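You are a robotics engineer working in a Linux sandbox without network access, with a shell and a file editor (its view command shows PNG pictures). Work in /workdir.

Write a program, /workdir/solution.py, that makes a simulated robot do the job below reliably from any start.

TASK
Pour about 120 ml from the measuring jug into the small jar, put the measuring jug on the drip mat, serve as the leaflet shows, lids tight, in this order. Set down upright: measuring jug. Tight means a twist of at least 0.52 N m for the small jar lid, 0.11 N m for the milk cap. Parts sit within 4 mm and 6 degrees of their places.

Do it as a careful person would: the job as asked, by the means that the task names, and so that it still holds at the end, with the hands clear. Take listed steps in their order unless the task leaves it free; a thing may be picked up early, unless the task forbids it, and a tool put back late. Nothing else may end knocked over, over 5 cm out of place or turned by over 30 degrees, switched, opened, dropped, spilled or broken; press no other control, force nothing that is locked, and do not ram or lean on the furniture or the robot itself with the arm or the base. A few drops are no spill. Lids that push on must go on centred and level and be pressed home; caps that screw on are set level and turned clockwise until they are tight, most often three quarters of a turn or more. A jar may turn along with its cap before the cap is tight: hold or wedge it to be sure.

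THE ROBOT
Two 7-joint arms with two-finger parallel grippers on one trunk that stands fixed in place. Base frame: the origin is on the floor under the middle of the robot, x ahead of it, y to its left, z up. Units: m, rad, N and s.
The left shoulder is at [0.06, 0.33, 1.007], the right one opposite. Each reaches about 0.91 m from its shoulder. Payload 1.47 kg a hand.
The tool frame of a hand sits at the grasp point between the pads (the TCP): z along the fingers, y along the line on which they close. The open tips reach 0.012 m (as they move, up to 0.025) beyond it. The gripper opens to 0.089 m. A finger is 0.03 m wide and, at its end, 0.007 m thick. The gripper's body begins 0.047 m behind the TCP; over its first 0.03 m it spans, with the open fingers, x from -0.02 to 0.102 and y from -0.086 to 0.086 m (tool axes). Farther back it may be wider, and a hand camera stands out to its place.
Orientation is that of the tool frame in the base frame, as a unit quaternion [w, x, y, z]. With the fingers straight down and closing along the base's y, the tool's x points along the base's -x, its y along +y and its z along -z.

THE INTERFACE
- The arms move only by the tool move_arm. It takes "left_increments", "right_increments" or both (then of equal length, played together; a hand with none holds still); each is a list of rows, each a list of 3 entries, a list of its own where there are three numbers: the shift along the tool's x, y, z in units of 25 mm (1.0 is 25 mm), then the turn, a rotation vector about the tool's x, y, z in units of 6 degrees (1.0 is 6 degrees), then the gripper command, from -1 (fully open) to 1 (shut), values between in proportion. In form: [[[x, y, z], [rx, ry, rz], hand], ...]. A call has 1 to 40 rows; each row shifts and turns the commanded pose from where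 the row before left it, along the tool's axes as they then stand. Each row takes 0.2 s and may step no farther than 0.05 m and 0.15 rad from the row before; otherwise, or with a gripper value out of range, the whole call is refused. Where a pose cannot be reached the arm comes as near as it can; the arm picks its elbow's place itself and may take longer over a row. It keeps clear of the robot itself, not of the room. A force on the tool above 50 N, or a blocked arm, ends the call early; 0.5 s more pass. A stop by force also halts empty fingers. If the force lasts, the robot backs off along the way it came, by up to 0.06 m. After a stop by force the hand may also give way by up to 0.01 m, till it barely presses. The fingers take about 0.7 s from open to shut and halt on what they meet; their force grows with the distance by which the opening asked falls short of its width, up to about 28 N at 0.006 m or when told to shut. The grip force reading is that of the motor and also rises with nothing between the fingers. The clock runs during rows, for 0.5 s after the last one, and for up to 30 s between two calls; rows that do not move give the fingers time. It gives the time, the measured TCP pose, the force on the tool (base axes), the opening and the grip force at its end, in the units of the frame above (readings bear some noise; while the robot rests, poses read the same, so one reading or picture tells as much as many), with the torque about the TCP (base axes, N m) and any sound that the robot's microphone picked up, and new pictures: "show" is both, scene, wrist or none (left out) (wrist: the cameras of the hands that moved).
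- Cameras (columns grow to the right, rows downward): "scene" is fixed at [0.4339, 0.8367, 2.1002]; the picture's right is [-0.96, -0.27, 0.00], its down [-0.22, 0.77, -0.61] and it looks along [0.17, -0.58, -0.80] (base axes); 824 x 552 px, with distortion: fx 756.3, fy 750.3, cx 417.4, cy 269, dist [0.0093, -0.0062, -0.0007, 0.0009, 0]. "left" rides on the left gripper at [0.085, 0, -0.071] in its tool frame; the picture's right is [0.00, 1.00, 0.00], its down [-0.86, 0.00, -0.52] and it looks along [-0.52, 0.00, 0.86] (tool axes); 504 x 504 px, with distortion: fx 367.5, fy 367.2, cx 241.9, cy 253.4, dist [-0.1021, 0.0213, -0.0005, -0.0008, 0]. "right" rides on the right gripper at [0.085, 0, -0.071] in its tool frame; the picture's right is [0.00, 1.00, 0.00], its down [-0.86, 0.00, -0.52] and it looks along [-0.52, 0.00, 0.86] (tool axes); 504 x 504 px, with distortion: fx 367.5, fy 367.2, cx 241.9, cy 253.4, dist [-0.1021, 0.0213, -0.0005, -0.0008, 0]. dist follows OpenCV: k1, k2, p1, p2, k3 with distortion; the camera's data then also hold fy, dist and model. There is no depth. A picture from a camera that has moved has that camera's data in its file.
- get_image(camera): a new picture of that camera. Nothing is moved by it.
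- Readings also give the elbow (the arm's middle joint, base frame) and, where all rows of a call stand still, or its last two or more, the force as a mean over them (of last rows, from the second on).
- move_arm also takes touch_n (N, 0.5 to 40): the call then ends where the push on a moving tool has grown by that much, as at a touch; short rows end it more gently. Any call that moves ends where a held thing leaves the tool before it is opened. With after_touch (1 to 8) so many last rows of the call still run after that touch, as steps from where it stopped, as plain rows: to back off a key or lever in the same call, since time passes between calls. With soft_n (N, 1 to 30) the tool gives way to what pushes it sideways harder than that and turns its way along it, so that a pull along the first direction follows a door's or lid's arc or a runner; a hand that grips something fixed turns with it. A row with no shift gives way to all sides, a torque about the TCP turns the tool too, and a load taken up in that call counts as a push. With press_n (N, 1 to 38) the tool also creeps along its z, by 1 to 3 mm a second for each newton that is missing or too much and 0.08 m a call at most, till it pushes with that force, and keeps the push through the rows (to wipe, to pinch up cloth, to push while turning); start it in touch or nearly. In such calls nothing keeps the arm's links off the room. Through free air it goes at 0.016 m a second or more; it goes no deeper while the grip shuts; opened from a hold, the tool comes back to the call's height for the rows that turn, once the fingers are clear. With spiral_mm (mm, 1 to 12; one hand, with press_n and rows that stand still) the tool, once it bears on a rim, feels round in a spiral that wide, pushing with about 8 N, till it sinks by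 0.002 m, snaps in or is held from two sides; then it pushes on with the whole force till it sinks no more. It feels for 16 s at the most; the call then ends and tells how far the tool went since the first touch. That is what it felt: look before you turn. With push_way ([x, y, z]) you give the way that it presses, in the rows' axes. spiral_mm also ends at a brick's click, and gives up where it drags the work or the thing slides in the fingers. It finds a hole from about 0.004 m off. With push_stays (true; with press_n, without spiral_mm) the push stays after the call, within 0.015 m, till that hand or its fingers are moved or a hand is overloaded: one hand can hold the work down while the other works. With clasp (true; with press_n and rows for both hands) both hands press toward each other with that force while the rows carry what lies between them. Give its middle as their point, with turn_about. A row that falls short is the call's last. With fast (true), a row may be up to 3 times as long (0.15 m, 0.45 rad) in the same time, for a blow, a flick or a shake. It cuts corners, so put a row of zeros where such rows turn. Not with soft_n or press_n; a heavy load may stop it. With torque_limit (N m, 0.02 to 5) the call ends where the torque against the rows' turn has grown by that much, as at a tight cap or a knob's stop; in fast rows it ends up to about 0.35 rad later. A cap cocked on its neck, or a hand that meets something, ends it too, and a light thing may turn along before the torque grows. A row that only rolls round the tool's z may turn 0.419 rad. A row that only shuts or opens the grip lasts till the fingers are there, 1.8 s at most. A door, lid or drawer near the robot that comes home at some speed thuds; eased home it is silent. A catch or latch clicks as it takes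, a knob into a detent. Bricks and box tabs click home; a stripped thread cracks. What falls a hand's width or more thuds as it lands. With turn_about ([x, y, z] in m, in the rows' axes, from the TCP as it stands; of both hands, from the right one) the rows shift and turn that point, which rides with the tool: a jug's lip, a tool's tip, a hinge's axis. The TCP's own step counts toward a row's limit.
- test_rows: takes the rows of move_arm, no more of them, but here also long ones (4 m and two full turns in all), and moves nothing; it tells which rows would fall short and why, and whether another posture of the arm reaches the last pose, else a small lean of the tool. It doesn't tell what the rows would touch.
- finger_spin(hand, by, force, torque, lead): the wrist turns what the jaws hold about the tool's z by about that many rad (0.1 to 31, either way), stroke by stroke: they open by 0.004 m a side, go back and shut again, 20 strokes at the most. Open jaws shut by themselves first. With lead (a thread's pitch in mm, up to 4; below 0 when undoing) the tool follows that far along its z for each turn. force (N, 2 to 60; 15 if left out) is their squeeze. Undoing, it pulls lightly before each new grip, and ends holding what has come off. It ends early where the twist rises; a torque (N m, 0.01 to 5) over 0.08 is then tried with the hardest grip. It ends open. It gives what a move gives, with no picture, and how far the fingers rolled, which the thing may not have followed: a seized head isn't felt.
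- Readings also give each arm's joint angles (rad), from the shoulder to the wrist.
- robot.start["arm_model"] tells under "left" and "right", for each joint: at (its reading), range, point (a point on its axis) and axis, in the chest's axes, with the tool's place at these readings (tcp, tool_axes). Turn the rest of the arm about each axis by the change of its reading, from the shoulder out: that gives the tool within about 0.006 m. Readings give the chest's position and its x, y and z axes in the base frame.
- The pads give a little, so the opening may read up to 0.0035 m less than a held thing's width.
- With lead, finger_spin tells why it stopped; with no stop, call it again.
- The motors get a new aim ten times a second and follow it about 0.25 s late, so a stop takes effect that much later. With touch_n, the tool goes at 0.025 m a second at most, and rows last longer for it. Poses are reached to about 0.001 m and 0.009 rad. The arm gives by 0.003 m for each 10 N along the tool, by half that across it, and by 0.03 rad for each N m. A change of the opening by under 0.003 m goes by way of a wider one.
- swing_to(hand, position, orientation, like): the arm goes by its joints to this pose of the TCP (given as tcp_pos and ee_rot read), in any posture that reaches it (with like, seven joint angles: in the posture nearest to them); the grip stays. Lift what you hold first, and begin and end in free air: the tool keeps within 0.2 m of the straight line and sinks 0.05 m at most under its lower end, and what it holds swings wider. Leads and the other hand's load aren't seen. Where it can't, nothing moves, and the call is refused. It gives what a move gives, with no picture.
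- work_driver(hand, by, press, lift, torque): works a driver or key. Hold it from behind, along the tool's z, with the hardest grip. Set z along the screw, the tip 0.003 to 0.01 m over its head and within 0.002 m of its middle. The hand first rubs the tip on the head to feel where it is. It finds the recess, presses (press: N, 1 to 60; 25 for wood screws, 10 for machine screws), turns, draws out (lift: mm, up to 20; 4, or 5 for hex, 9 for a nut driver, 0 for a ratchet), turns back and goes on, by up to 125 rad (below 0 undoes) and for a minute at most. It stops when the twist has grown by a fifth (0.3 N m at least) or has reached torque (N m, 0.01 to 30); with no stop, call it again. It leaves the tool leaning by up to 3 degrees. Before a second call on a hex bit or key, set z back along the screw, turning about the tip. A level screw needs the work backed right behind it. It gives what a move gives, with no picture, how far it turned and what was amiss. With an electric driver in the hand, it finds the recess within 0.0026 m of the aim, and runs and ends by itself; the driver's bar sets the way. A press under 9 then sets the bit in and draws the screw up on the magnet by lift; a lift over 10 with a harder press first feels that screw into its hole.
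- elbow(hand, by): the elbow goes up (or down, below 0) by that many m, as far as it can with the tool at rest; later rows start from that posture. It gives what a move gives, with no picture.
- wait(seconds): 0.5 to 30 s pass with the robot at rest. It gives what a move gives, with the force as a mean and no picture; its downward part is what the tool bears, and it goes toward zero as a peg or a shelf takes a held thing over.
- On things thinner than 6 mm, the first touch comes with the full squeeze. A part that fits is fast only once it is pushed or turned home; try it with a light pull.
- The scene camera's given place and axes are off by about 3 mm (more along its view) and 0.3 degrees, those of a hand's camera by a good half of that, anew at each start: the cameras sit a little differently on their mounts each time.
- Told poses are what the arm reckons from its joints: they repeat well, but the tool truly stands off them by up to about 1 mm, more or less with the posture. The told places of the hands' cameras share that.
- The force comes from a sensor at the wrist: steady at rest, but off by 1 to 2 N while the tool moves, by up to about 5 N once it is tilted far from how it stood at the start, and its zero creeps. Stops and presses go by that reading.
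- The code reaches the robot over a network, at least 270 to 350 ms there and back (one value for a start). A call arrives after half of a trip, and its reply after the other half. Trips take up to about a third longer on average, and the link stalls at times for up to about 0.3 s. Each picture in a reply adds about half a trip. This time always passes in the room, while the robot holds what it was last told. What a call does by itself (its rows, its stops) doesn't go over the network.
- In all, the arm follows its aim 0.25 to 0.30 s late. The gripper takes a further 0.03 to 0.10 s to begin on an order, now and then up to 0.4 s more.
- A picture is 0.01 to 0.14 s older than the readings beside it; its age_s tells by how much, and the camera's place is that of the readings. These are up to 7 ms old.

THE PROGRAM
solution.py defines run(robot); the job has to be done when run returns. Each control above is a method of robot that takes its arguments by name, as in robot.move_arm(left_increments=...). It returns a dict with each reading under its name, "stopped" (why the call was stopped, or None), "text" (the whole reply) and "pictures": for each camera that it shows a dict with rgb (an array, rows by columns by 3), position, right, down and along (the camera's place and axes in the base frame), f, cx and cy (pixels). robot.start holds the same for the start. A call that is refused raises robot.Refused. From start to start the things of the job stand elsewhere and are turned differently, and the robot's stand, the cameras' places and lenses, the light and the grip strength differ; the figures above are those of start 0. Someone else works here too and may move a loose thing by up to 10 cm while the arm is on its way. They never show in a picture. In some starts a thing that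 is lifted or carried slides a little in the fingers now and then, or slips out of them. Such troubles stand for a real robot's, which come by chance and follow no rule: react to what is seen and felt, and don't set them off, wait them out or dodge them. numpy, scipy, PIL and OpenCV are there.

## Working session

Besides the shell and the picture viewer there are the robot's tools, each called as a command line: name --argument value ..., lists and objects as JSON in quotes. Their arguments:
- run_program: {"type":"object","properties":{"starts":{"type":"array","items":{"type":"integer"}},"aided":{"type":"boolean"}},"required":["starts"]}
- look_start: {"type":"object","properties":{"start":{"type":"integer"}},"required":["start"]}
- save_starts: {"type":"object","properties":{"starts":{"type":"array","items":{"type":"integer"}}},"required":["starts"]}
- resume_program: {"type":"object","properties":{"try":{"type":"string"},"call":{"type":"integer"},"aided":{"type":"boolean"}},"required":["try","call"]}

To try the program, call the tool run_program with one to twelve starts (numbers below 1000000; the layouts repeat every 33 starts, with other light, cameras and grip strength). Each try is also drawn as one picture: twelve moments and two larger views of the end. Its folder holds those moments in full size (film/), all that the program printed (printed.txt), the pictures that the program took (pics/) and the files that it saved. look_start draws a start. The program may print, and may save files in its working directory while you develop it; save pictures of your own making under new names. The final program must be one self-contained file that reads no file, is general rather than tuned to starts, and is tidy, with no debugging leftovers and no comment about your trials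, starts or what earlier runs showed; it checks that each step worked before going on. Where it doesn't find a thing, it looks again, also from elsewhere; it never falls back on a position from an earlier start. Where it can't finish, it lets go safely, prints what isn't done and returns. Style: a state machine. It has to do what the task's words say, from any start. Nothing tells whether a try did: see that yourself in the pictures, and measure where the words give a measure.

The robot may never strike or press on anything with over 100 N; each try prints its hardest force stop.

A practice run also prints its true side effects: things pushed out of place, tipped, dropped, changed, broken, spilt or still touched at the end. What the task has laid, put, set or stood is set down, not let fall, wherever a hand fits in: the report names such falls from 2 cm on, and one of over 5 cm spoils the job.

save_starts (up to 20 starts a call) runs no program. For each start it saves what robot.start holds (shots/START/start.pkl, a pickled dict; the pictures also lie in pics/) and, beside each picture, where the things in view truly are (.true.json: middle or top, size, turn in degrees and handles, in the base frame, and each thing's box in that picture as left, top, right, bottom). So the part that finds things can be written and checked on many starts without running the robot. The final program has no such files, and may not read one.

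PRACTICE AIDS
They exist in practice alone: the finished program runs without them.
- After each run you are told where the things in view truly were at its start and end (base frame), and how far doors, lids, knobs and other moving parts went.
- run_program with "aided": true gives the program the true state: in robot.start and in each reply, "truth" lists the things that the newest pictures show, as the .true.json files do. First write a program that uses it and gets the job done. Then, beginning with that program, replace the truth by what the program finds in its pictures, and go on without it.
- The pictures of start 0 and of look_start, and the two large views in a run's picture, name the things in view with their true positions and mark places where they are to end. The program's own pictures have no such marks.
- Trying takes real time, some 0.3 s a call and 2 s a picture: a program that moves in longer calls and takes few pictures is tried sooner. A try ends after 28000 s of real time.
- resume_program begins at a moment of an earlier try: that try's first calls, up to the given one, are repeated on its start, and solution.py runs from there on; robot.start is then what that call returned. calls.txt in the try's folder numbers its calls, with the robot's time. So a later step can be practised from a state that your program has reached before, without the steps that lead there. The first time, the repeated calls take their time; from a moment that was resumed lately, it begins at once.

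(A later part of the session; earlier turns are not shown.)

```bash
cd /workdir
cat src/42_eyes.py src/35_things.py
```

```text
# How far a part that does not stand may lean, the commonest case first.
LEANS = {BOTTLE: (90, 65, 45, 25), VIAL: (90, 65, 45, 25), CORK: (90, 65, 40), CAP: (25, 50, 90, 155), LID: (12, 28),
         STRAW: (90,), STIRRER: (90,), TAG: (90,)}


def camera_pose(data):
    pose = frame(data["position"])
    pose[:3, :3] = np.transpose([data["right"], data["down"], data["along"]])
    return pose


def floor_under(points, thing):
    """The height of what a thing would rest on at each point."""
    heights = np.full(points.shape[:-1], COUNTER)
    for flat, top in (MAT, MAT_FLOOR), (HOLDER, 0.008), (BOARD, BOARD.height):
        if thing not in FLAT and flat.pose is not None:
            heights[distance_to(flat.blocks()[:1], points * (1, 1, 0) + (COUNTER + 0.003) * Z) < 0] = COUNTER + top
    return heights


def stances(thing, foot, rarity):
    """Poses in which a thing can rest on a surface: standing (rarity 0), also fallen (1), also propped up (2)."""
    if thing in FLAT:
        return [frame(foot, turn - 90) for turn in spaced(45 if thing is MAT or rarity else 18, 0.35 / thing.extent)]
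    poses = [] if thing in SOCKETS else [frame(foot)]
    if thing in ((), (CORK,), (CORK, LID, CAP))[rarity]:
        poses.append(turned(frame(foot + thing.height * Z), X, 180))
    for lean in LEANS.get(thing, ())[:(0, 1, None)[rarity]]:
        sine, cosine = np.sin(np.radians(lean)), abs(np.cos(np.radians(lean)))
        middle = frame(Z * (thing.radius * sine + thing.height / 2 * cosine))
        poses += [frame(foot, yaw) @ turned(middle, X, lean) @ frame(-Z * thing.height / 2)
                  for yaw in np.arange(0, 360, min(0.5 / thing.extent, 20))]
    return poses


def berths(thing):
    """The poses that a thing has when it sits in its socket or in its place."""
    base, place = PLACES.get(thing, (None, None))
    poses = [HOLDER.pose @ SOCKETS[thing]] if thing in SOCKETS else []
    if base and base.pose is not None:
        poses += [shifted(base.pose @ place, rise * Z) for rise in {0.0, 0.8 * PROUD.get(thing, 0.0)}]
    return poses


class Eyes:
    """Takes pictures and finds things in them."""

    def __init__(self, robot, arms):
        self.robot, self.arms = robot, arms
        self.mounts = {arm: inverse(arm.pose) @ camera_pose(robot.start["pictures"][arm.name]) for arm in arms}
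        self.mount_errors = {arm: [] for arm in arms}
        self.counter_tones = {arm: [] for arm in arms + [None]}
        self.room = None

    def shoot(self, arm=None):
        """A new picture by a hand's camera, or by the scene camera."""
        name = arm.name if arm else "scene"
        if arm:
            arm.settle()
        return self.develop(self.robot.get_image(camera=name)["pictures"][name], arm)

    def develop(self, data, arm=None):
        picture = Picture(data, arm.pose @ self.mounts[arm] if arm else camera_pose(data), arm)
        if arm:
            self.correct_mount(arm, picture)
        outlines = [other.outline(hand=hand_balls([other.width])) for other in self.arms if other is not arm]
        picture.cover_balls(*(np.concatenate(part) for part in zip(*outlines)))
        if arm:
            picture.cover_fingers(arm.pose, arm.width)
        self.balance(picture, self.counter_tones[arm])
        return picture

    def correct_mount(self, arm, picture):
        """Where the open fingers appear tells how the camera sits on its mount."""
        errors = self.mount_errors[arm]
        if arm.width > OPEN - 0.0007 and len(errors) < 5:
            finder = Finder(FINGERS, [picture])
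            guesses = [shifted(arm.pose, picture.axes[2] * depth) for depth in spaced(0.004, 0.002)]
            guess = finder.scan(guesses, patch_of(0.006, 0.0007, *picture.axes[:2]))[0]
            match = finder.refine(guess, Freedom((3, 3, 3), (0.01, 0.01, 0.01)), arm.pose)
            if match.lines > 0.3:
                errors.append(origin(inverse(arm.pose) @ match.pose))
        if errors:
            picture.eye -= arm.pose[:3, :3] @ np.median(errors, 0)

    def correct_aims(self, pictures, things):
        """Turns the cameras on their mounts until all pictures agree on where some things are."""
        for reach in 8, 6, 4, 3, 2:
            normal = block_diag(np.eye(6) / np.radians(0.1) ** 2, *[RESTING.stiffness] * len(things))
            pull = np.zeros(len(normal))
            for number, thing in enumerate(things, 1):
                for outline in self.finder(thing, pictures).outlines(thing.pose):
                    misses, clarity = outline.misses(reach)
                    tool, first = outline.picture.tool, 3 * self.arms.index(outline.picture.arm)
                    rates = np.zeros((len(misses), len(normal)))
                    rates[:, first:first + 3] = -outline.rates(origin(tool))[:, 3:] @ tool[:3, :3]
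                    rates[:, 6 * number:6 * number + 6] = outline.rates(thing.middle) * (1, 1, 0, 0, 0, 1)
                    weighted = rates.T * clarity * outline.lengths / (30 + 30 * (2 * misses / reach) ** 2)
                    normal, pull = normal + weighted @ rates, pull + weighted @ misses
            turns, *steps = np.linalg.solve(normal, pull).reshape(-1, 2, 3)
            for thing, (shift, turn) in zip(things, steps):
                thing.move_to(shifted(turned(thing.pose, Z, np.degrees(turn[2]), thing.middle), shift))
            for arm, turn in zip(self.arms, turns):
                change = turned(frame(), turn, np.degrees(norm(turn)))
                self.mounts[arm] = change @ self.mounts[arm]
                for picture in (picture for picture in pictures if picture.arm is arm):
                    motion = picture.tool @ change @ inverse(picture.tool)
                    picture.axes, picture.eye = picture.axes @ motion[:3, :3].T, apply(motion, picture.eye)

    def balance(self, picture, known):
        """Colours are judged against that of the bare counter."""
        room = self.room or Room(WORKSPACE)
        points = room.grid(0.02, 0.02).reshape(-1, 3)
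        points = points[picture.shows(points) & (distance_to(room.clutter(), points) > 0.02)]
        if len(points) > 100 or not known:
            known.append(np.median(sample(picture.tones, picture.project(points)), 0))
        picture.counter_tone = np.median(known, 0)

    def finder(self, thing, pictures, look=None):
        poses = {other: other.pose for other in THINGS if other.pose is not None}
        poses.update({arm.held: arm.pose @ arm.hold for arm in self.arms if arm.held})
        return Finder(look or LOOKS[thing], pictures,
                      [(SCREENS[other], pose) for other, pose in poses.items() if other is not thing])

    def blobs(self, thing, pictures, near=None):
        """Points of the counter where the pictures show a thing's main colour, the clearest first."""
        room, step = self.room or Room(WORKSPACE), 0.004
        height, size_x, size_y, colour = LOOKS[thing].core
        points = room.grid(step, 0.0)
        points[..., 2] = floor_under(points, thing) + height * MM
        distances = 0 if near is None else norm((points - near)[..., :2])
        background = np.zeros(points.shape) + BARE
        for flat in (BOARD, HOLDER) if thing not in FLAT else ():
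            background[distance_to(flat.blocks(), points * (1, 1, 0) + COUNTER * Z) < 0.025] = LOOKS[flat].core[3]
        votes, count = np.zeros(points.shape[:2]), 0.5
        for picture in pictures:
            shown = picture.shows(points) & (distances < STRAY + thing.extent + 0.02)
            votes[shown] += distinctness(picture.colours(points[shown]), colour, background[shown])
            count = count + shown
        size = np.array([size_y, size_x]) * MM / step
        inner, outer = (cv2.blur(votes / count, np.ceil(span).astype(int).tolist()) for span in (size, size + 6))
        score = (inner - 0.8 * outer) * (distances < STRAY)
        if self.room:
            score *= 0.25 + distance_to(room.fixed, points) / 0.16
            score[:5] = score[distance_to(room.clutter(thing, *FLAT), points) < 0] = 0
        found, least = [], max(0.15 * score.max(), 0.02)
        while len(found) < 8 and score.max() > least:
            found.append(points.reshape(-1, 3)[np.argmax(score)])
            score[norm(points - found[-1]) < 0.035] = 0
        return found

    def leads(self, thing, pictures, near):
        """Where to look for a thing and in how rare a stance: by its colour first, then where colour does not tell."""
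        blobs = self.blobs(thing, pictures, near) if LOOKS[thing].core else []
        if near is not None:
            around = sorted(near + patch_of(STRAY, 0.04), key=lambda point: norm(point - near))
            return [(2, point) for point in blobs[:3]] + [(0, point) for point in around if thing not in FLAT]
        if thing in FLAT:
            return [(0, point) for point in blobs[:3]] + [(1, point) for point in blobs[:1]]
        along_holder = [apply(HOLDER.pose, (x, y, 0.03)) for x in spaced(0.21, 0.035) for y in (-0.02, 0.02)]
        return [(0, point) for point in blobs] + [(1, point) for point in blobs[:4]] + [
            (0, point) for point in along_holder]

    def find(self, thing, pictures, near=None):
        """Searches the counter, or more thoroughly the part of it round a point; returns the best match or None."""
        matches = [self.settle_on(thing, pictures, pose) for pose in berths(thing)]
        shifts = patch_of(0.04, 0.004) if thing.extent > 0.075 else patch_of(0.012 + thing.extent / 2.5, 0.003)
        for rarity, point in self.leads(thing, pictures, near):
            if matches and max(match.quality for match in matches) > CERTAIN:
                break
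            views = sorted((picture for picture in pictures if picture.shows(point + patch_of(0.02, 0.02)).any()),
                           key=lambda picture: norm(picture.eye - point) / picture.focal[0])
            finder = self.finder(thing, pictures if thing in FLAT else views[:3])
            for floor in np.unique(floor_under(point + patch_of(0.012, 0.012), thing)):
                poses = stances(thing, np.append(point[:2], floor), rarity)
                for pose in finder.scan(poses[:1], shifts) + finder.scan(poses[1:], shifts)[:4]:
                    propped = 4 < round(lean_of(pose)) % 90
                    match = finder.refine(pose, LEANING if propped else RESTING)
                    if not propped or 10 < lean_of(match.pose) % 90 < 82:
                        matches.append(self.finder(thing, pictures).match(match.pose))
        best = max((match for match in matches if match.quality > LIKELY and self.has_room(thing, match.pose)),
                   key=lambda match: match.evidence, default=None)
        if best and thing in HANDLES:
            self.turn_to_handle(thing, best, pictures, 180, 0)
        return best

    def has_room(self, thing, pose):
        """Whether a thing could have a pose without being inside another one."""
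        if thing in FLAT or lean_of(pose) < 4:
            return True
        middle = apply(pose, Z * thing.height / 2)
        return middle[2] > COUNTER and distance_to(self.room.clutter(thing), middle) > 0

    def settle_on(self, thing, pictures, pose):
        """The best match of a thing's body close to a pose; garnish may lean in its place on the board."""
        finder = self.finder(thing, pictures)
        if thing in SOCKETS and norm(origin(pose) - origin(BOARD.pose @ PLACES[thing][1])) < 0.005:
            pivot = apply(pose, 0.01 * Z)
            leans = [turned(frame(pivot - 0.01 * Z, yaw_of(pose)), way, norm(way), pivot) for way in patch_of(4.5, 0.75)]
            guess = finder.scan(leans, patch_of(0.001, 0.001))[0]
            return finder.refine(guess, Freedom((1, 1, 0.3), (1, 1, 1), pivot=pivot))
        match = finder.refine(pose)
        guess = finder.scan([pose], patch_of(0.012, 0.0015))[0]
        if norm(origin(guess) - origin(match.pose)) > 0.0015:
            match = max(match, finder.refine(guess), key=lambda option: option.quality)
        return match

    def track(self, thing, pictures, pose):
        """The best match of a thing that is believed to have a pose."""
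        match = self.settle_on(thing, pictures, pose)
        if thing in HANDLES:
            match.pose = frame(origin(match.pose), yaw_of(pose))
            self.turn_to_handle(thing, match, pictures, 15, HANDLE_SEEN)
        ray, shift = unit(origin(pose) + thing.height / 2 * Z - pictures[0].eye), origin(match.pose) - origin(pose)
        if thing in FLAT and match.length < 200 and norm(shift) < 0.01:
            match.pose = pose
        elif len(pictures) == 1 and norm(shift) < 0.01:
            # One view from low down tells little about the distance.
            away = direction(heading_of(ray))
            match.pose = shifted(match.pose, min(2 * ray[2] ** 2 - 1, 0) * (shift @ away) * away)
        return match

    def turn_to_handle(self, thing, match, pictures, reach, trust):
        """Turns a match so that its handle is where the pictures show it; trust favours the present way."""
        handle, vessel = HANDLES[thing]
        finder = self.finder(thing, [view for view in pictures if view.shows(origin(match.pose) + 0.06 * Z)], handle)
        yaws = spaced(reach, 1.0 + reach / 360)
        scores = trust * np.exp(-(yaws / 10) ** 2)
        for i, yaw in enumerate(yaws):
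            for outline in finder.outlines(match.pose @ frame(yaw=yaw)):
                points = outline.points[:, None]
                rays = points + unit(points - outline.picture.eye) * spaced(0.12, 0.005)[:, None]
                clear = ~vessel.contains(apply(inverse(match.pose), rays), 0.0).any(1)
                merit = outline.sharpness() - 0.1 if thing is JUG else outline.glassiness() - 0.03
                scores[i] += merit[clear] @ outline.lengths[clear]
        best = yaws[np.argmax(scores)]
        match.pose = match.pose @ frame(yaw=best)
        match.handle_seen = scores.max() > HANDLE_SEEN + 1.3 * scores[abs(wrap(yaws - best)) > 15].max(initial=0)

    def in_hand(self, arm, pictures):
        """The pose of the held thing in the tool frame; it may have slid down or swung between the pads."""
        finder, tool = self.finder(arm.held, pictures), arm.pose
        expected = tool @ arm.hold
        pads, level = apply(expected, arm.grasp.point), frame(yaw=heading_of(tool[:3, 1]) - 90)[:3, :3]
        match, *slid = (finder.refine(shifted(expected, -drop * Z), Freedom((1, 0.4, 1), (0.3, 0.5, 0.7), level, pads))
                        for drop in (0, 0.003, 0.006, 0.009))
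        match = max([match] + slid, key=lambda option: option.lines + 0.06 * (option is match))
        # From the hand itself a swing shows clearly only on a thing as large as the jug.
        plausible = 0.6 if len(pictures) > 1 else 0.47 if arm.held is JUG else LIKELY
        for reach, swings, swivel in (0.012, spaced(18, 2), 0), (0.02, spaced(39, 3), 21 * (arm.held is JUG)):
            if match.lines > plausible and (arm.held is not JUG or swivel):
                break
            guesses = [turned(turned(expected, expected[:3, 2], turn, pads), tool[:3, 1], swing, pads)
                       for swing, turn in itertools.product(swings, spaced(swivel, 3))]
            guess = finder.scan(guesses, patch_of(reach, reach / 8, tool[:3, 0], tool[:3, 2]))[0]
            swung = finder.refine(guess, Freedom((5, 0.7, 5), (2, 5, 2), level, pads))
            if swung.lines > max(match.lines + 0.07, LIKELY):
                match = swung
        return inverse(tool) @ match.pose

    @staticmethod
    def surfaces(picture):
        """For each of FILLINGS, how clearly a picture from the side shows the surface of a dark drink in the jar."""
        sides = 0.031 * direction(heading_of(JAR.middle - picture.eye) + np.add.outer((0, 180), spaced(55, 2.5)))
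        points = origin(JAR.pose) + sides + (JAR_FLOOR + FILLINGS[:, None, None, None] / JAR_ML_PER_M) * Z
        above, below = (picture.colours(points + rise * Z)[..., 2] for rise in (0.0015, -0.0015))
        shown = picture.shows(points + 0.002 * Z) & picture.shows(points - 0.002 * Z)
        steps = np.maximum(np.percentile((above - below) * shown, 45, axis=2), 0).sum(1)
        return np.convolve(steps, np.ones(9) / 9, "same")

# --------------------------------------------------------------------------------------------- the things

MM = 0.001
ALL_ROUND = tuple(range(0, 360, 15))


class Grasp:
    """A way to hold a thing: the gripped point and the tool's pose in the thing's frame, and the gripped width."""

    def __init__(self, point, tool, width, opening, cost):
        self.point, self.tool, self.width, self.opening, self.cost = point, tool, width, opening, cost


def grasps(point, width, beyond, pitches, best, headings=(0,), cost=0.0, slack=14):
    """Grasps of a point (mm) that lies beyond the TCP by so much; the nearer the best pitch, the better."""
    point = np.array(point) * MM
    return [Grasp(point, backed(tool_pose(point, heading, pitch), beyond * MM), width * MM,
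                  min((width + slack) * MM, OPEN), cost + abs(pitch - best) / 40)
            for heading in headings for pitch in pitches]


def spaced(reach, step):
    """Even steps from -reach to reach."""
    return np.linspace(-reach, reach, 1 + int(np.ceil(2 * reach / step - 1e-9))) if reach > 0 else np.zeros(1)


def drum(radius, low, high):
    return post((0, 0), radius * MM, low * MM, high * MM)


def slab(left, right, half_width, low, high):
    return block(((left + right) / 2 * MM, 0), (right - left) / 2 * MM, half_width * MM, low * MM, high * MM)


class Thing:
    """A thing on the counter. Its frame sits in the middle of its foot, with z upward and x toward its handle."""

    def __init__(self, name, bulk, turns=(0,)):
        self.name, self.bulk, self.turns = name, bulk, turns
        self.height = max(part[5] for part in bulk)
        self.radius = max(part[3] for part in bulk)
        self.extent = max(norm(np.array([abs(part[0]) + part[2], part[3], self.height / 2])) for part in bulk)
        self.pose = self.base = None

    def move_to(self, pose):
        """Gives the thing a new pose; what sits in it or on it goes along."""
        for rider in THINGS:
            if rider.base is self and rider.pose is not None:
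                rider.move_to(pose @ inverse(self.pose) @ rider.pose)
        self.pose = pose

    @property
    def middle(self):
        return apply(self.pose, Z * self.height / 2)

    @property
    def upright(self):
        return lean_of(self.pose) < 4

    def has_pose(self, pose):
        """Whether a pose is much the same as the thing's."""
        turn = turn_between(self.pose, pose) if len(self.turns) == 1 else self.pose[:3, 2] - pose[:3, 2]
        return norm(origin(pose) - origin(self.pose)) < 0.004 and norm(turn) < 0.1

    def alike(self, poses):
        """All poses in which the thing is placed just as in one of these."""
        return [pose @ frame(yaw=turn) for pose in poses for turn in self.turns]

    def blocks(self, pose=None):
        """The thing as obstacles."""
        pose = self.pose if pose is None else pose
        if lean_of(pose) < 4:
            return [block(apply(pose, (x, y, 0)), half_x, half_y, pose[2, 3] + low, pose[2, 3] + high, yaw_of(pose), r)
                    for x, y, half_x, half_y, low, high, _, r in self.bulk]
        level, blocks = frame(yaw=heading_of(pose[:3, 2])), []
        for x, _, half_x, half_y, low, high, _, _ in self.bulk:
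            centre = apply(pose, (x, 0, (low + high) / 2))
            a, b, c = abs((level.T @ pose)[:3, :3]) @ (half_x, half_y, (high - low) / 2)
            blocks.append(block(centre, a, b, centre[2] - c, centre[2] + c, yaw_of(level)))
        return blocks

    def balls(self, pose):
        """Balls (x, y, z, radius, softness) that cover the thing."""
        balls = []
        for x, _, half_x, half_y, low, high, _, rounding in self.bulk:
            size = np.clip(half_y, 0.01, min(0.02, max(high - low, 0.01)))
            if rounding > size:
                plan = (rounding - size) * direction(np.arange(0, 360, 45))
            else:
                plan = np.outer(x + spaced(half_x - size, 2 * size), X)
            for point, z in itertools.product(plan, (low + high) / 2 + spaced((high - low - size) / 2, 1.5 * size)):
                balls.append((*apply(pose, point + z * Z), 1.15 * size + 0.002, 0.008))
        return np.array(balls)


BOARD = Thing("serving board", [slab(-150, 150, 58, 0, 26)])
HOLDER = Thing("garnish holder", [slab(-220, 220, 32, 0, 8), slab(150, 218, 17, 0, 30), slab(51, 113, 10, 0, 18)])
MAT = Thing("drip mat", [slab(-55, 55, 55, 0, 7)])
JUG = Thing("measuring jug", [drum(38, 0, 55), drum(45, 55, 122), slab(-52, -40, 10, 105, 122),
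                              slab(42, 75, 6, 33, 118)])
JAR = Thing("small jar", [drum(32, 0, 102), slab(32, 63, 6, 17, 81)])
CLOSED_JAR = Thing("closed jar", [drum(32, 0, 105), slab(32, 63, 6, 17, 81)])
LID = Thing("jar lid", [drum(32, 0, 14)], ALL_ROUND)
BOTTLE = Thing("milk bottle", [drum(20, 0, 56), drum(13, 56, 74)], ALL_ROUND)
CAP = Thing("milk cap", [drum(17, 0, 14)], ALL_ROUND)
VIAL = Thing("syrup vial", [drum(14, 0, 62)], ALL_ROUND)
CORK = Thing("cork", [drum(8, 0, 9), drum(12, 9, 21)], ALL_ROUND)
STRAW = Thing("straw", [drum(6, 0, 160)], ALL_ROUND)
STIRRER = Thing("stirrer", [drum(4, 0, 130), drum(7, 130, 150)], ALL_ROUND)
TAG = Thing("order tag", [slab(-25, 25, 2.5, 0, 46)])
COLLAR = Thing("pump collar", [drum(19, 0, 18)], ALL_ROUND)
THINGS = [BOARD, HOLDER, MAT, JUG, CLOSED_JAR, JAR, LID, STRAW, STIRRER, TAG, COLLAR, VIAL, CAP, BOTTLE, CORK]
FLAT = (BOARD, HOLDER, MAT)
MAT_FLOOR = 0.004

# Where the leaflet shows each part: in or on which thing, and its pose in that thing's frame.
PLACES = {thing: (base, frame(np.array(position) * MM, yaw)) for thing, base, position, yaw in [
    (JAR, BOARD, (-90, 0, 14), 180), (LID, JAR, (0, 0, 91), 0), (BOTTLE, BOARD, (4.7, 15.6, 12), 0),
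    (CAP, BOTTLE, (0, 0, 63), 0), (VIAL, BOARD, (65.7, 20, 12), 0), (CORK, VIAL, (0, 0, 52.7), 0),
    (STRAW, BOARD, (122, 34, 4), 0), (STIRRER, BOARD, (122, -20, 4), 0), (TAG, BOARD, (40, -40.3, 14), 0)]}
PARTS = list(PLACES)
PLACES[CLOSED_JAR] = PLACES[JAR]
# Where the garnish waits in its holder.
SOCKETS = {TAG: frame((0.082, 0, 0.008)), STRAW: frame((0.164, 0, 0.008)), STIRRER: frame((0.204, 0, 0.008))}
# How much higher a closure rests before it is screwed or pressed home.
PROUD = {LID: 0.005, CAP: 0.005, CORK: 0.002}

STEEP = (90, 75, 105, 60, 120)
GRASPS = {
    JAR: grasps((0, 0, 95), 57, 13, (90, 75, 60), 90, ALL_ROUND),
    CLOSED_JAR: grasps((0, 0, 98), 64, 10, STEEP, 90, ALL_ROUND) + grasps((0, 0, 101), 64, 8, (45, 30), 90, ALL_ROUND),
    LID: grasps((0, 0, 7), 64, 14.5, (90,), 90) + grasps((0, 0, 10), 64, 16, (80, 100, 70, 110), 90, cost=1),
    BOTTLE: grasps((0, 0, 44), 40, 10, STEEP + (45, 130), 85),
    CAP: grasps((0, 0, 7), 34, 19, (90,), 90) + grasps((0, 0, 10), 34, 21, (80, 100, 70, 110), 90, cost=1),
    VIAL: grasps((0, 0, 40), 28, 14, STEEP + (45, 130), 85),
    CORK: grasps((0, 0, 15), 24, 20, STEEP, 90),
    STRAW: grasps((0, 0, 145), 12, 6, STEEP + (45, 135, 30), 80),
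    STIRRER: grasps((0, 0, 140), 14, 8, STEEP + (45, 135, 30), 80),
    TAG: grasps((0, 0, 35), 5, 14, STEEP + (45, 135), 90, (0, 180))}
# Grasps of a part that lies or leans, from deep to shallow, and of one that stands on its head.
SLANTED = (45, 135, 30, 150, 60, 120)
FALLEN = {part: [grasp for rank, beyond in enumerate(depths)
                 for grasp in grasps((0, 0, z), width, beyond, pitches, 90, headings, cost=1.5 * rank)]
          for part, z, width, depths, pitches, headings in [
              (BOTTLE, 30, 40, (8, 13, 18, 22), SLANTED + (90,), (0,)),
              (VIAL, 28, 28, (14, 18, 22, 26), SLANTED + (90,), (0,)), (CORK, 12, 24, (25, 27, 29), SLANTED, (0,)),
              (CAP, 7, 34, (19, 21, 23), (90, 75, 105), (0,)), (LID, 7, 64, (14.5, 17, 19), (90, 80, 100), (0,)),
              (STRAW, 110, 12, (27, 29, 31, 33), SLANTED[:4], (0,)), (STIRRER, 133, 14, (26, 28, 30, 32), SLANTED[:4], (0,)),
              (TAG, 28, 50, (30, 32, 34, 36), SLANTED[:4], (90, 270))]}
FALLEN[CAP] += grasps((0, 0, 14.5), 34, 19, (45, 135), 90, cost=4)
FALLEN[LID] += grasps((0, 0, 19.5), 64, 7.5, (45, 135), 90, cost=4)
ACROSS = {part: [grasp for rank, beyond in enumerate(depths) for best in (0, 180)
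                 for grasp in grasps((0, 0, z), width, beyond, best + spaced(30, 15), best, cost=1.5 * rank)]
          for part, z, width, depths in [(BOTTLE, 28, 40, (8, 14)), (VIAL, 26, 28, (15, 20)), (CORK, 14, 24, (18, 23))]}
FLIPPED = {CORK: grasps((0, 0, 5), 24, 17.5, (-45, -135), -90), CAP: grasps((0, 0, -1.5), 34, 17.5, (-45, -135), -90),
           LID: grasps((0, 0, -5.5), 64, 7.5, (-45, -135), -90)}
JAR_BY_HANDLE = (grasps((55, 0, 64), 11, 10, (15, 22, 30), 22, (180,), slack=30)
                 + grasps((55, 0, 64), 11, 10, (135, 145, 155), 150, slack=30))
JUG_BY_HANDLE = (grasps((69, 0, 80), 10, 10, (20, 35), 35, (180,), slack=24)
                 + grasps((68, 0, 95), 10, 10, (50, 65), 35, (180,), slack=24)
                 + grasps((67, 0, 103), 10, 8, (80, 95), 35, (180,), slack=24))
JUG_ASKEW = [grasp for skew in (15, 30, 45, 60, 75) for grasp in
             grasps((69, 0, 74), 10, 13, (15, 25, 40), 30, (180 - skew, 180 + skew), cost=skew / 25, slack=18)]
JUG_BY_BODY = grasps((0, 0, 68), 78, 8, (15, 25), 20, range(-60, 61, 15), cost=1.5)
JUG_ANYHOW = (JUG_BY_HANDLE, JUG_ASKEW, JUG_BY_BODY)
TWISTS = {LID: grasps((0, 0, 7), 64, 5, (90,), 90) + grasps((0, 0, 7), 64, 6, (80, 70, 60), 90, cost=2)
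          + grasps((0, 0, 11), 64, 5, (45, 30), 90, cost=2),
          CAP: grasps((0, 0, 7), 34, 13, (90,), 90) + grasps((0, 0, 7), 34, 14, (80, 70, 60), 90, cost=2)}

# The fixed things round the board, as offsets from its middle: x from and to, y from and to, and the top's height.
FURNITURE = [
    (0.02, 0.45, -0.605, -0.30, 0.9, 1.012), (0.08, 0.45, -0.56, -0.335, 1.0, 1.18), (0.3, 0.5, -0.6, -0.3, 1.0, 1.26),
    (-0.02, 0.1, -0.525, -0.37, 1.115, 1.155), (0.0, 0.02, -0.375, -0.325, 0.94, 0.99),
    (0.115, 0.38, 0.26, 0.48, 0.9, 1.1), (0.09, 0.40, 0.26, 0.48, 1.1, 1.40), (0.325, 0.5, -0.19, 0.19, 0.9, 1.2),
    (0.45, 1.0, -2.0, 2.0, 0.9, 2.0), (-0.07, 0.45, 0.55, 1.2, 0.9, 1.03), (0.15, 0.45, 0.5, 1.2, 0.9, 1.22),
    (-0.1, 0.45, -1.0, -0.6, 0.9, 0.94)]
COUNTER_EDGE = -0.295
WORKSPACE = (0.65, 0.1)
TRUNK = [post((-0.105, 0), 0.04, 0.7, 2.0), block((0, 0), 0.2, 0.45, 0.6, 0.74)]


class Room:
    """What the arms have to keep clear of. While things are unaccounted for, they leave headroom over the counter."""

    def __init__(self, centre):
        self.centre = np.array([centre[0], centre[1], COUNTER])
        self.headroom = 0.0
        self.fixed = TRUNK + [block(self.centre + ((x0 + x1) / 2, (y0 + y1) / 2, 0), (x1 - x0) / 2, (y1 - y0) / 2,
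                                    low, high) for x0, x1, y0, y1, low, high in FURNITURE]

    def clutter(self, *but):
        return self.fixed + [part for thing in THINGS if thing.pose is not None and thing not in but
                             for part in thing.blocks()]

    def blocks(self, *but):
        return [block(self.centre + (COUNTER_EDGE + 1) * X, 1, 2, 0, COUNTER + self.headroom)] + self.clutter(*but)

    def grid(self, step, margin):
        """Points all over the part of the counter where the work is done."""
        x, y = np.meshgrid(np.arange(COUNTER_EDGE + margin, 0.33, step), np.arange(-0.62, 0.55, step), indexing="ij")
        return self.centre + np.stack([x, y, 0 * x], -1)

    def free_spots(self, clearance, near, within, *but):
        """Bare spots of the counter within reach of some points, well apart; roomy ones near a point come first."""
        spots = self.grid(0.01, 0.055).reshape(-1, 3)
        for point, reach in within:
            spots = spots[norm(spots[:, :2] - point[:2]) < reach]
        room = np.minimum(distance_to(self.clutter(*but), spots, 0.2) - clearance, 0.04)
        order = np.argsort(norm(spots - near) - 4 * room)
        spots = spots[order[room[order] > 0]]
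        chosen = []
        while len(spots):
            chosen.append(spots[0])
            spots = spots[norm(spots - spots[0]) > 0.045]
        return chosen
```

```bash
cd /workdir; cat dev/lg.sh; grep -n -E "^!!|STATE|==" runs/014_start137/log.txt | head -60
```

```text
#!/bin/bash
# lg.sh run from to [grep -v pattern]: compact log between call numbers
awk -v a=$2 -v b=$3 '/^#/{n=substr($1,2)+0} n>=a&&n<=b' /workdir/runs/$1/log.txt | grep -v -E "settle n0|${4:-zzzz}" | sed -E 's/the force on the tool changed by as much.*/TOUCH/; s/little milk |small |measuring |serving |milk |syrup //g; s/^PIC ([0-9]+) (.).*/   P\1\2/; s/travel\/travel.*n0/go/; s/  +/  /g; s/\b0\././g; s/\[ +/[/g; s/ +\]/]/g' | cut -c1-190 | awk '/^  /{printf " |%s",$0;next}{printf "\n%s",$0}' | sed 's/  */ /g'; echo
174:!! open_jar: the closed jar is in doubt: its lid does not come off
278:!! open_jar: the closed jar is in doubt: its lid does not come off
540:!! tighten_lid: the closed jar is in doubt: the fingers shut to 0 mm
587:!! tighten_lid: the closed jar is in doubt: the fingers shut to 0 mm
634:!! tighten_lid: the closed jar is in doubt: the fingers shut to 0 mm
682:!! tighten_lid: the closed jar is in doubt: the fingers shut to 0 mm
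729:!! tighten_lid: the closed jar is in doubt: the fingers shut to 0 mm
778:!! tighten_lid: the closed jar is in doubt: the fingers shut to 0 mm
826:!! tighten_lid: the closed jar is in doubt: the fingers shut to 0 mm
831:!! Not done: small jar, jar lid, milk bottle, milk cap, syrup vial, cork, straw, stirrer, order tag
```

```bash
cd /workdir; sed -n 60,180p runs/014_start137/log.txt | grep -o "^#[0-9]*" | sed -n '1p;$p'; dev/lg.sh 014_start137 25 135 | cut -c1-260
```

```text
#43
#154

#25 58.8 r go/go [.3309,-.2535,1.0856] [.2,.0,-.3] [-.01,.04,-.01] .0888 .0 y165.0 | P10r | FIND closed jar 1p q0.67 h0 [.406 -.276 .9] err(-1.1,-.1,-.2) yaw-53.0 lean0.1/0 cpu0.4
#28 63.6 r travel/glide/move n3 [.332,-.254,1.1309] [.5,.2,-.4] [-.02,.07,.0] .0888 .0 y165.0 
#29 65.8 r go/go [.3083,-.3823,1.0662] [2.3,.6,-6.2] [.79,-.36,.25] .0888 .1 y59.2 
#30 67.3 r travel/glide/move n3 [.3412,-.3889,1.0359] [2.7,.1,-6.3] [.83,-.34,.32] .0888 .0 y59.8 | P11r | FIND closed jar 2p q0.72 h1 [.408 -.275 .899] err(.2,-.1,-.7) yaw1.7 lean0.2/0 cpu1.0
#33 72.2 r travel/glide/move n5 [.2756,-.3751,1.0961] [2.5,.4,-6.6] [.86,-.37,.27] .0888 .0 y61.4 
#34 74.8 r go/go [.408,.0497,1.1357] [.3,.6,-.6] [-.06,.03,-.01] .0888 .1 y-165.0 
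#35 77.4 r travel/glide/move n9 [.4953,.1419,1.0095] [.6,.6,-.1] [-.07,.07,.0] .0888 .0 y-165.1 | P12r | FIND cork 1p q0.61 h1 [.537 .154 .921] err(-.7,-.4,.4) lean180.0/180 cpu2.1
#38 84.0 r leave_the_way/go [.2359,-.2989,1.3107] [-.1,.2,.2] [-.03,.0,.0] .0888 .0 y71.8 
#39 86.3 r leave_the_way/go [.1996,-.62,1.2197] [-.3,.2,.0] [-.03,-.04,.01] .0888 .0 y-50.0 
#40 90.0 l go/go [.4948,.1421,1.0085] [-.2,.1,-.2] [-.03,-.02,.01] .0888 .1 y-165.1 | P13l | FIND cork 2p q0.64 h1 [.538 .154 .921] err(-.3,-.3,.5) lean180.0/180 cpu0.8
#43 104.1 l leave_the_way/go [.1999,.6196,1.22] [-.1,.2,-.2] [-.03,-.03,.0] .0888 .0 y50.2 
#44 106.5 r pick/go [.4074,-.275,1.0667] [-.2,.2,.0] [-.03,-.01,.0] .0888 .1 y69.0 
#45 107.8 r pick/close_on/grip n1 [.4075,-.2754,1.0669] [-.2,.0,.0] [.0,-.01,.0] .0779 .1 y68.9 | P14r | TRACK closed jar l0.76 c0.85 n1035 moved[.6 .2 -.5] err(1.0,.2,-1.2) yaw-.9 lean0.0/0
#47 109.5 r pick/close_on/move n1 [.4072,-.2756,1.0518] [-.3,.4,-.1] [-.06,-.04,.01] .0779 .2 y66.0 
#48 112.4 r pick/close_on/reach_in n10 touch_n=7 [.4092,-.2744,1.0073] [-.1,.1,.0] [-.01,.0,.0] .0779 .1 y66.1 
#49 114.2 r close_on/squeeze/grip n1 [.4094,-.2745,1.0076] [-.6,.2,2.4] [-.04,.0,.0] .0637 24.2 y66.0 
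#50 116.1 r lift/withdraw/move n5 [.4095,-.2754,1.0523] [.0,.0,-2.2] [.0,.01,.0] .0637 24.2 y66.1 
#51 118.4 r go/go [.3733,-.0549,1.0892] [-.2,.1,-2.0] [-.01,-.03,.01] .0637 23.7 y30.0 
#52 120.4 r travel/glide/move n5 [.3733,.0279,1.0561] [-.1,.0,-2.1] [.0,-.01,.0] .0637 23.9 y30.0 | P15r | INHAND closed jar l0.60 n1218 moved[-.9 -.9 .2] [-.5 .2 .6] err(-.2,-.5,-.9) yaw-.3 lean0.8/0 was(.6,-.6,-.7) yaw-.9 lean0.3/0
#55 124.1 r stage_jar/set_down/move n4 [.3739,.0287,1.0209] [.0,.1,-2.0] [.0,.01,-.01] .0637 24.3 y29.3 
#56 126.8 r stage_jar/set_down/lower n9 touch_n=4 [.3743,.0288,1.0079] [-.2,.1,-2.1] [-.02,-.02,.01] .0637 23.6 y29.3 TOUCH
#57 128.1 r set_down/release/grip n1 [.3745,.0288,1.0081] [.0,.0,.0] [-.02,.02,.01] .0785 .1 y29.2 
#58 130.5 r release/withdraw/move n7 [.3739,.029,1.0681] [-.1,.0,-.1] [-.01,.0,.0] .0785 .1 y29.2 | P16r | TRACK closed jar l0.72 c0.60 n1030 moved[1.2 -. -.5] err(.6,.3,-.5) yaw0.5 lean0.0/0
#61 136.9 r go/go [.3745,.0283,1.0921] [-.1,-.1,-.1] [.0,.0,.01] .0785 .1 y14.9 
#62 138.4 r travel/glide/move n3 [.3743,.0277,1.0477] [-.1,.3,.1] [-.04,.01,.0] .0785 .1 y15.1 | P17r | TRACK closed jar l0.70 c0.63 n1252 moved[-.3 .1 -.5] err(.3,.4,-.9) yaw1.0 lean0.0/0
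#65 141.3 r turn_jar/come_to_twist/move n1 [.3749,.0287,1.0386] [-.4,.2,.3] [-.04,-.04,.0] .0785 .0 y15.1 
#66 143.4 r turn_jar/grip/reach_in n6 touch_n=7 [.3739,.0276,1.0135] [-.1,.1,.0] [-.02,.0,.0] .0785 .0 y15.1 
#67 145.3 r grip/squeeze/grip n1 [.3739,.0276,1.0138] [-.1,.2,.2] [-.04,.02,.0] .0634 24.2 y15.1 
#68 146.6 r hold_jar/turn_jar/turn n2 [.3744,.0272,1.0139] [-.7,-.4,.3] [-.02,.0,.01] .0634 23.5 y29.3 
#70 149.2 r turn_jar/leave/grip n1 [.3744,.0272,1.014] [-.1,.2,.0] [-.04,.0,.0] .0775 .0 y29.2 
#71 151.3 r leave/withdraw/move n5 [.3743,.0275,1.0584] [.0,.4,.2] [-.06,.01,.0] .0775 .0 y29.2 | P18r | TRACK closed jar l0.74 c0.60 n1162 moved[.6 -.7 -.] err(.8,.2,-1.0) yaw0.6 lean0.0/0
#74 156.0 r travel/glide/move n3 [.3523,.0023,1.0886] [.3,-.2,-.2] [.01,.04,.0] .0775 .1 y29.2 
#75 157.9 r go/go [.4037,-.1652,1.0367] [.5,.1,-3.9] [.43,.17,.05] .0775 .2 y-75.4 
#76 159.9 r travel/glide/move n5 [.4029,-.0806,1.0025] [.3,.2,-3.6] [.42,.16,.03] .0775 .1 y-75.5 
#77 161.5 r hold_jar/close_on/grip n1 [.4029,-.081,1.0027] [.3,.2,-3.5] [.41,.15,.03] .0403 .0 y-75.5 | P19r | TRACK closed jar l0.66 c0.56 n924 moved[-.1 .1 .2] err(.7,.2,-.8) yaw0.1 lean0.0/0
#79 163.2 r hold_jar/close_on/move n1 [.4,-.0696,.9951] [.4,.2,-3.5] [.42,.15,.05] .0403 .0 y-76.0 
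#80 166.3 r hold_jar/close_on/reach_in n10 touch_n=7 [.3896,-.0335,.9685] [.1,.3,-3.4] [.4,.13,.03] .0403 .0 y-75.5 
#81 167.8 r close_on/squeeze/grip n1 [.3901,-.034,.9688] [.3,.3,-3.7] [.43,.14,.03] .0109 23.3 y-75.6 
#82 171.3 l go/go [.3744,.0272,1.0471] [-.1,-.4,-.3] [.06,-.01,.0] .0888 .0 y60.1 
#83 172.7 l open_jar/come_to_twist/grip n1 [.3747,.0276,1.0471] [-.2,-.3,-.4] [.03,-.03,.0] .0779 .1 y60.1 | P20l | TRACK closed jar l0.67 c0.71 n1038 moved[.2 -.6 -.1] err(1.2,-.3,-.9) yaw-1.4 lean0.0/0
#85 174.4 l open_jar/come_to_twist/move n1 [.3752,.0272,1.0393] [-.2,-.4,-.1] [.06,-.03,.0] .0779 .0 y60.1 
#86 176.7 l open_jar/grip/reach_in n7 touch_n=7 [.3751,.0272,1.0085] [.0,-.3,.0] [.04,.0,.01] .0779 .1 y60.1 
#87 178.6 l grip/squeeze/grip n1 [.375,.0276,1.0089] [-.5,-.8,.2] [.19,.18,-.06] .064 23.1 y59.7 
#88 183.1 l open_jar/turn n18 [.3714,.0243,1.0082] [-6.8,-1.5,.1] [-.01,.2,-.8] .0634 22.2 y127.9 
#89 185.3 l open_jar/grip/grip n1 [.3707,.0241,1.0082] [-.1,-.2,-.1] [.04,-.02,.0] .0779 .1 y127.3 
#90 188.0 l open_jar/grip/turn n9 [.3747,.0325,1.0093] [-.2,-.5,-.1] [.07,-.03,.01] .0779 .0 y62.4 
#92 190.8 l open_jar/grip/reach_in n2 touch_n=7 [.3747,.0263,1.0089] [-.3,-.5,-.1] [.07,-.04,.0] .0779 .1 y59.7 
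#93 192.5 l grip/squeeze/grip n1 [.3747,.0265,1.0091] [-.7,-.1,.0] [.08,-.03,-.02] .064 24.0 y59.7 
#94 197.0 l open_jar/turn n18 [.372,.0245,1.0083] [-7.3,-1.6,.2] [.01,.24,-.84] .0637 22.5 y128.3 
#95 199.1 l open_jar/grip/grip n1 [.3713,.0244,1.0082] [-.3,-.6,-.2] [.09,-.04,.0] .0785 .0 y127.7 
#96 201.8 l open_jar/grip/turn n9 [.375,.0315,1.0089] [-.5,-.7,-.4] [.1,-.05,-.01] .0785 .1 y62.3 
#98 204.2 l open_jar/grip/reach_in n1 touch_n=7 [.3748,.0266,1.0089] [-.3,-.7,-.3] [.11,-.04,.0] .0785 .2 y59.9 
#99 206.0 l grip/squeeze/grip n1 [.3753,.0266,1.0092] [.0,-.5,.1] [.03,-.1,-.03] .064 23.8 y59.8 
#100 210.5 l open_jar/turn n18 [.3714,.0255,1.0079] [-7.1,-2.3,.4] [-.07,.28,-.88] .0637 22.4 y127.8 
#101 212.7 l open_jar/grip/grip n1 [.3707,.0252,1.0078] [-.4,-.5,-.3] [.08,-.06,.0] .0785 .1 y127.1 
#102 215.4 l open_jar/grip/turn n9 [.376,.0322,1.0091] [-.1,-.6,-.3] [.09,-.02,.01] .0785 .0 y62.8 
#104 218.0 l open_jar/grip/reach_in n2 touch_n=7 [.375,.0272,1.0089] [-.2,-.2,-.3] [.05,-.02,.0] .0785 .1 y60.0 
#105 219.9 l grip/squeeze/grip n1 [.3749,.0269,1.0091] [-.3,-.2,-.2] [.04,-.03,-.01] .064 23.4 y60.0 
#106 224.4 l open_jar/turn n18 [.3722,.0253,1.0081] [-6.4,-2.1,-.1] [.0,.2,-.86] .0637 22.6 y128.3 
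#107 226.7 l open_jar/grip/grip n1 [.3713,.0248,1.008] [-.3,-.4,-.3] [.07,-.04,.0] .0785 .0 y127.6 
#108 229.5 l open_jar/grip/turn n9 [.3753,.0318,1.0088] [.0,-.2,.0] [.04,-.02,-.01] .0785 .1 y62.4 
#110 231.9 l open_jar/grip/reach_in n1 touch_n=7 [.3751,.0275,1.0089] [-.2,-.2,-.2] [.04,-.01,-.02] .0785 .1 y59.8 
#111 234.1 l grip/squeeze/grip n1 [.3749,.0275,1.009] [-.3,-.2,.1] [.05,-.02,-.02] .064 23.9 y59.8 
#112 238.6 l open_jar/turn n18 [.3717,.0245,1.0081] [-6.8,-1.9,.1] [-.05,.25,-.88] .0637 22.9 y128.0 
#113 240.3 l open_jar/grip/grip n1 [.3718,.0248,1.0082] [-.3,-.4,-.1] [.07,-.04,-.01] .0779 .2 y127.8 
#114 243.0 l open_jar/grip/turn n9 [.3752,.0312,1.009] [-.3,-.6,-.3] [.09,-.04,.0] .0785 .0 y62.2 
#116 245.5 l open_jar/grip/reach_in n1 touch_n=7 [.3756,.0272,1.0089] [-.5,-.6,-.4] [.09,-.08,-.02] .0779 .2 y59.8 
#117 247.2 l grip/squeeze/grip n1 [.3752,.0273,1.0092] [-.8,.2,-.1] [.06,-.04,-.04] .064 23.6 y59.8 
#118 251.7 l open_jar/turn n18 [.3712,.0249,1.0084] [-7.5,-2.1,-.2] [-.02,.25,-.86] .0634 22.2 y128.2 
#119 253.9 l open_jar/grip/grip n1 [.3702,.0244,1.0083] [-.1,-.6,-.1] [.09,.0,-.02] .0779 .1 y127.6 
#120 256.6 l open_jar/grip/turn n9 [.3749,.0333,1.0093] [-.3,-.5,-.1] [.08,-.04,-.01] .0779 .0 y62.2 
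#122 259.2 l open_jar/grip/reach_in n2 touch_n=7 [.3755,.0271,1.0091] [-.2,-.2,.1] [.02,-.02,-.01] .0779 .1 y60.1 
#123 261.2 l grip/squeeze/grip n1 [.3752,.0273,1.0093] [-1.4,.5,2.5] [.05,-.01,-.05] .064 23.3 y60.0 
#124 265.7 l open_jar/turn n18 [.3722,.0246,1.0078] [-6.5,-1.7,.4] [-.05,.15,-.87] .0637 22.1 y128.0 
#125 267.8 l open_jar/grip/grip n1 [.3715,.0244,1.0083] [-.2,-.5,-.2] [.07,-.01,-.01] .0785 .0 y127.6 
#126 270.6 l open_jar/grip/turn n9 [.3752,.0318,1.0086] [-.4,-.5,-.3] [.07,-.05,.0] .0785 .1 y62.1 
#128 273.2 l open_jar/grip/reach_in n1 touch_n=7 [.3748,.0266,1.0089] [-.5,-.4,.0] [.07,-.06,-.01] .0785 .1 y60.3 
#129 275.0 l grip/squeeze/grip n1 [.3747,.0269,1.0091] [-.6,.0,.1] [.03,-.05,-.01] .064 23.7 y60.3 
#130 279.5 l open_jar/turn n18 [.3719,.0247,1.0086] [-7.4,-2.0,.3] [-.06,.22,-.89] .0637 22.6 y128.2 
#131 281.7 l open_jar/grip/grip n1 [.3708,.0246,1.0086] [-.3,-.4,-.1] [.06,-.03,-.01] .0785 .1 y127.7 
#132 284.4 l open_jar/grip/turn n9 [.3754,.0325,1.0094] [-.3,-.5,-.2] [.08,-.04,.0] .0785 .1 y62.2 
#134 287.0 l open_jar/grip/reach_in n2 touch_n=7 [.375,.0267,1.0091] [-.3,-.2,-.2] [.04,-.04,-.01] .0785 .1 y60.1 
#135 288.9 l grip/squeeze/grip n1 [.3747,.0269,1.0093] [-1.0,.4,-.1] [.05,-.03,-.03] .064 23.6 y60.0 
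```

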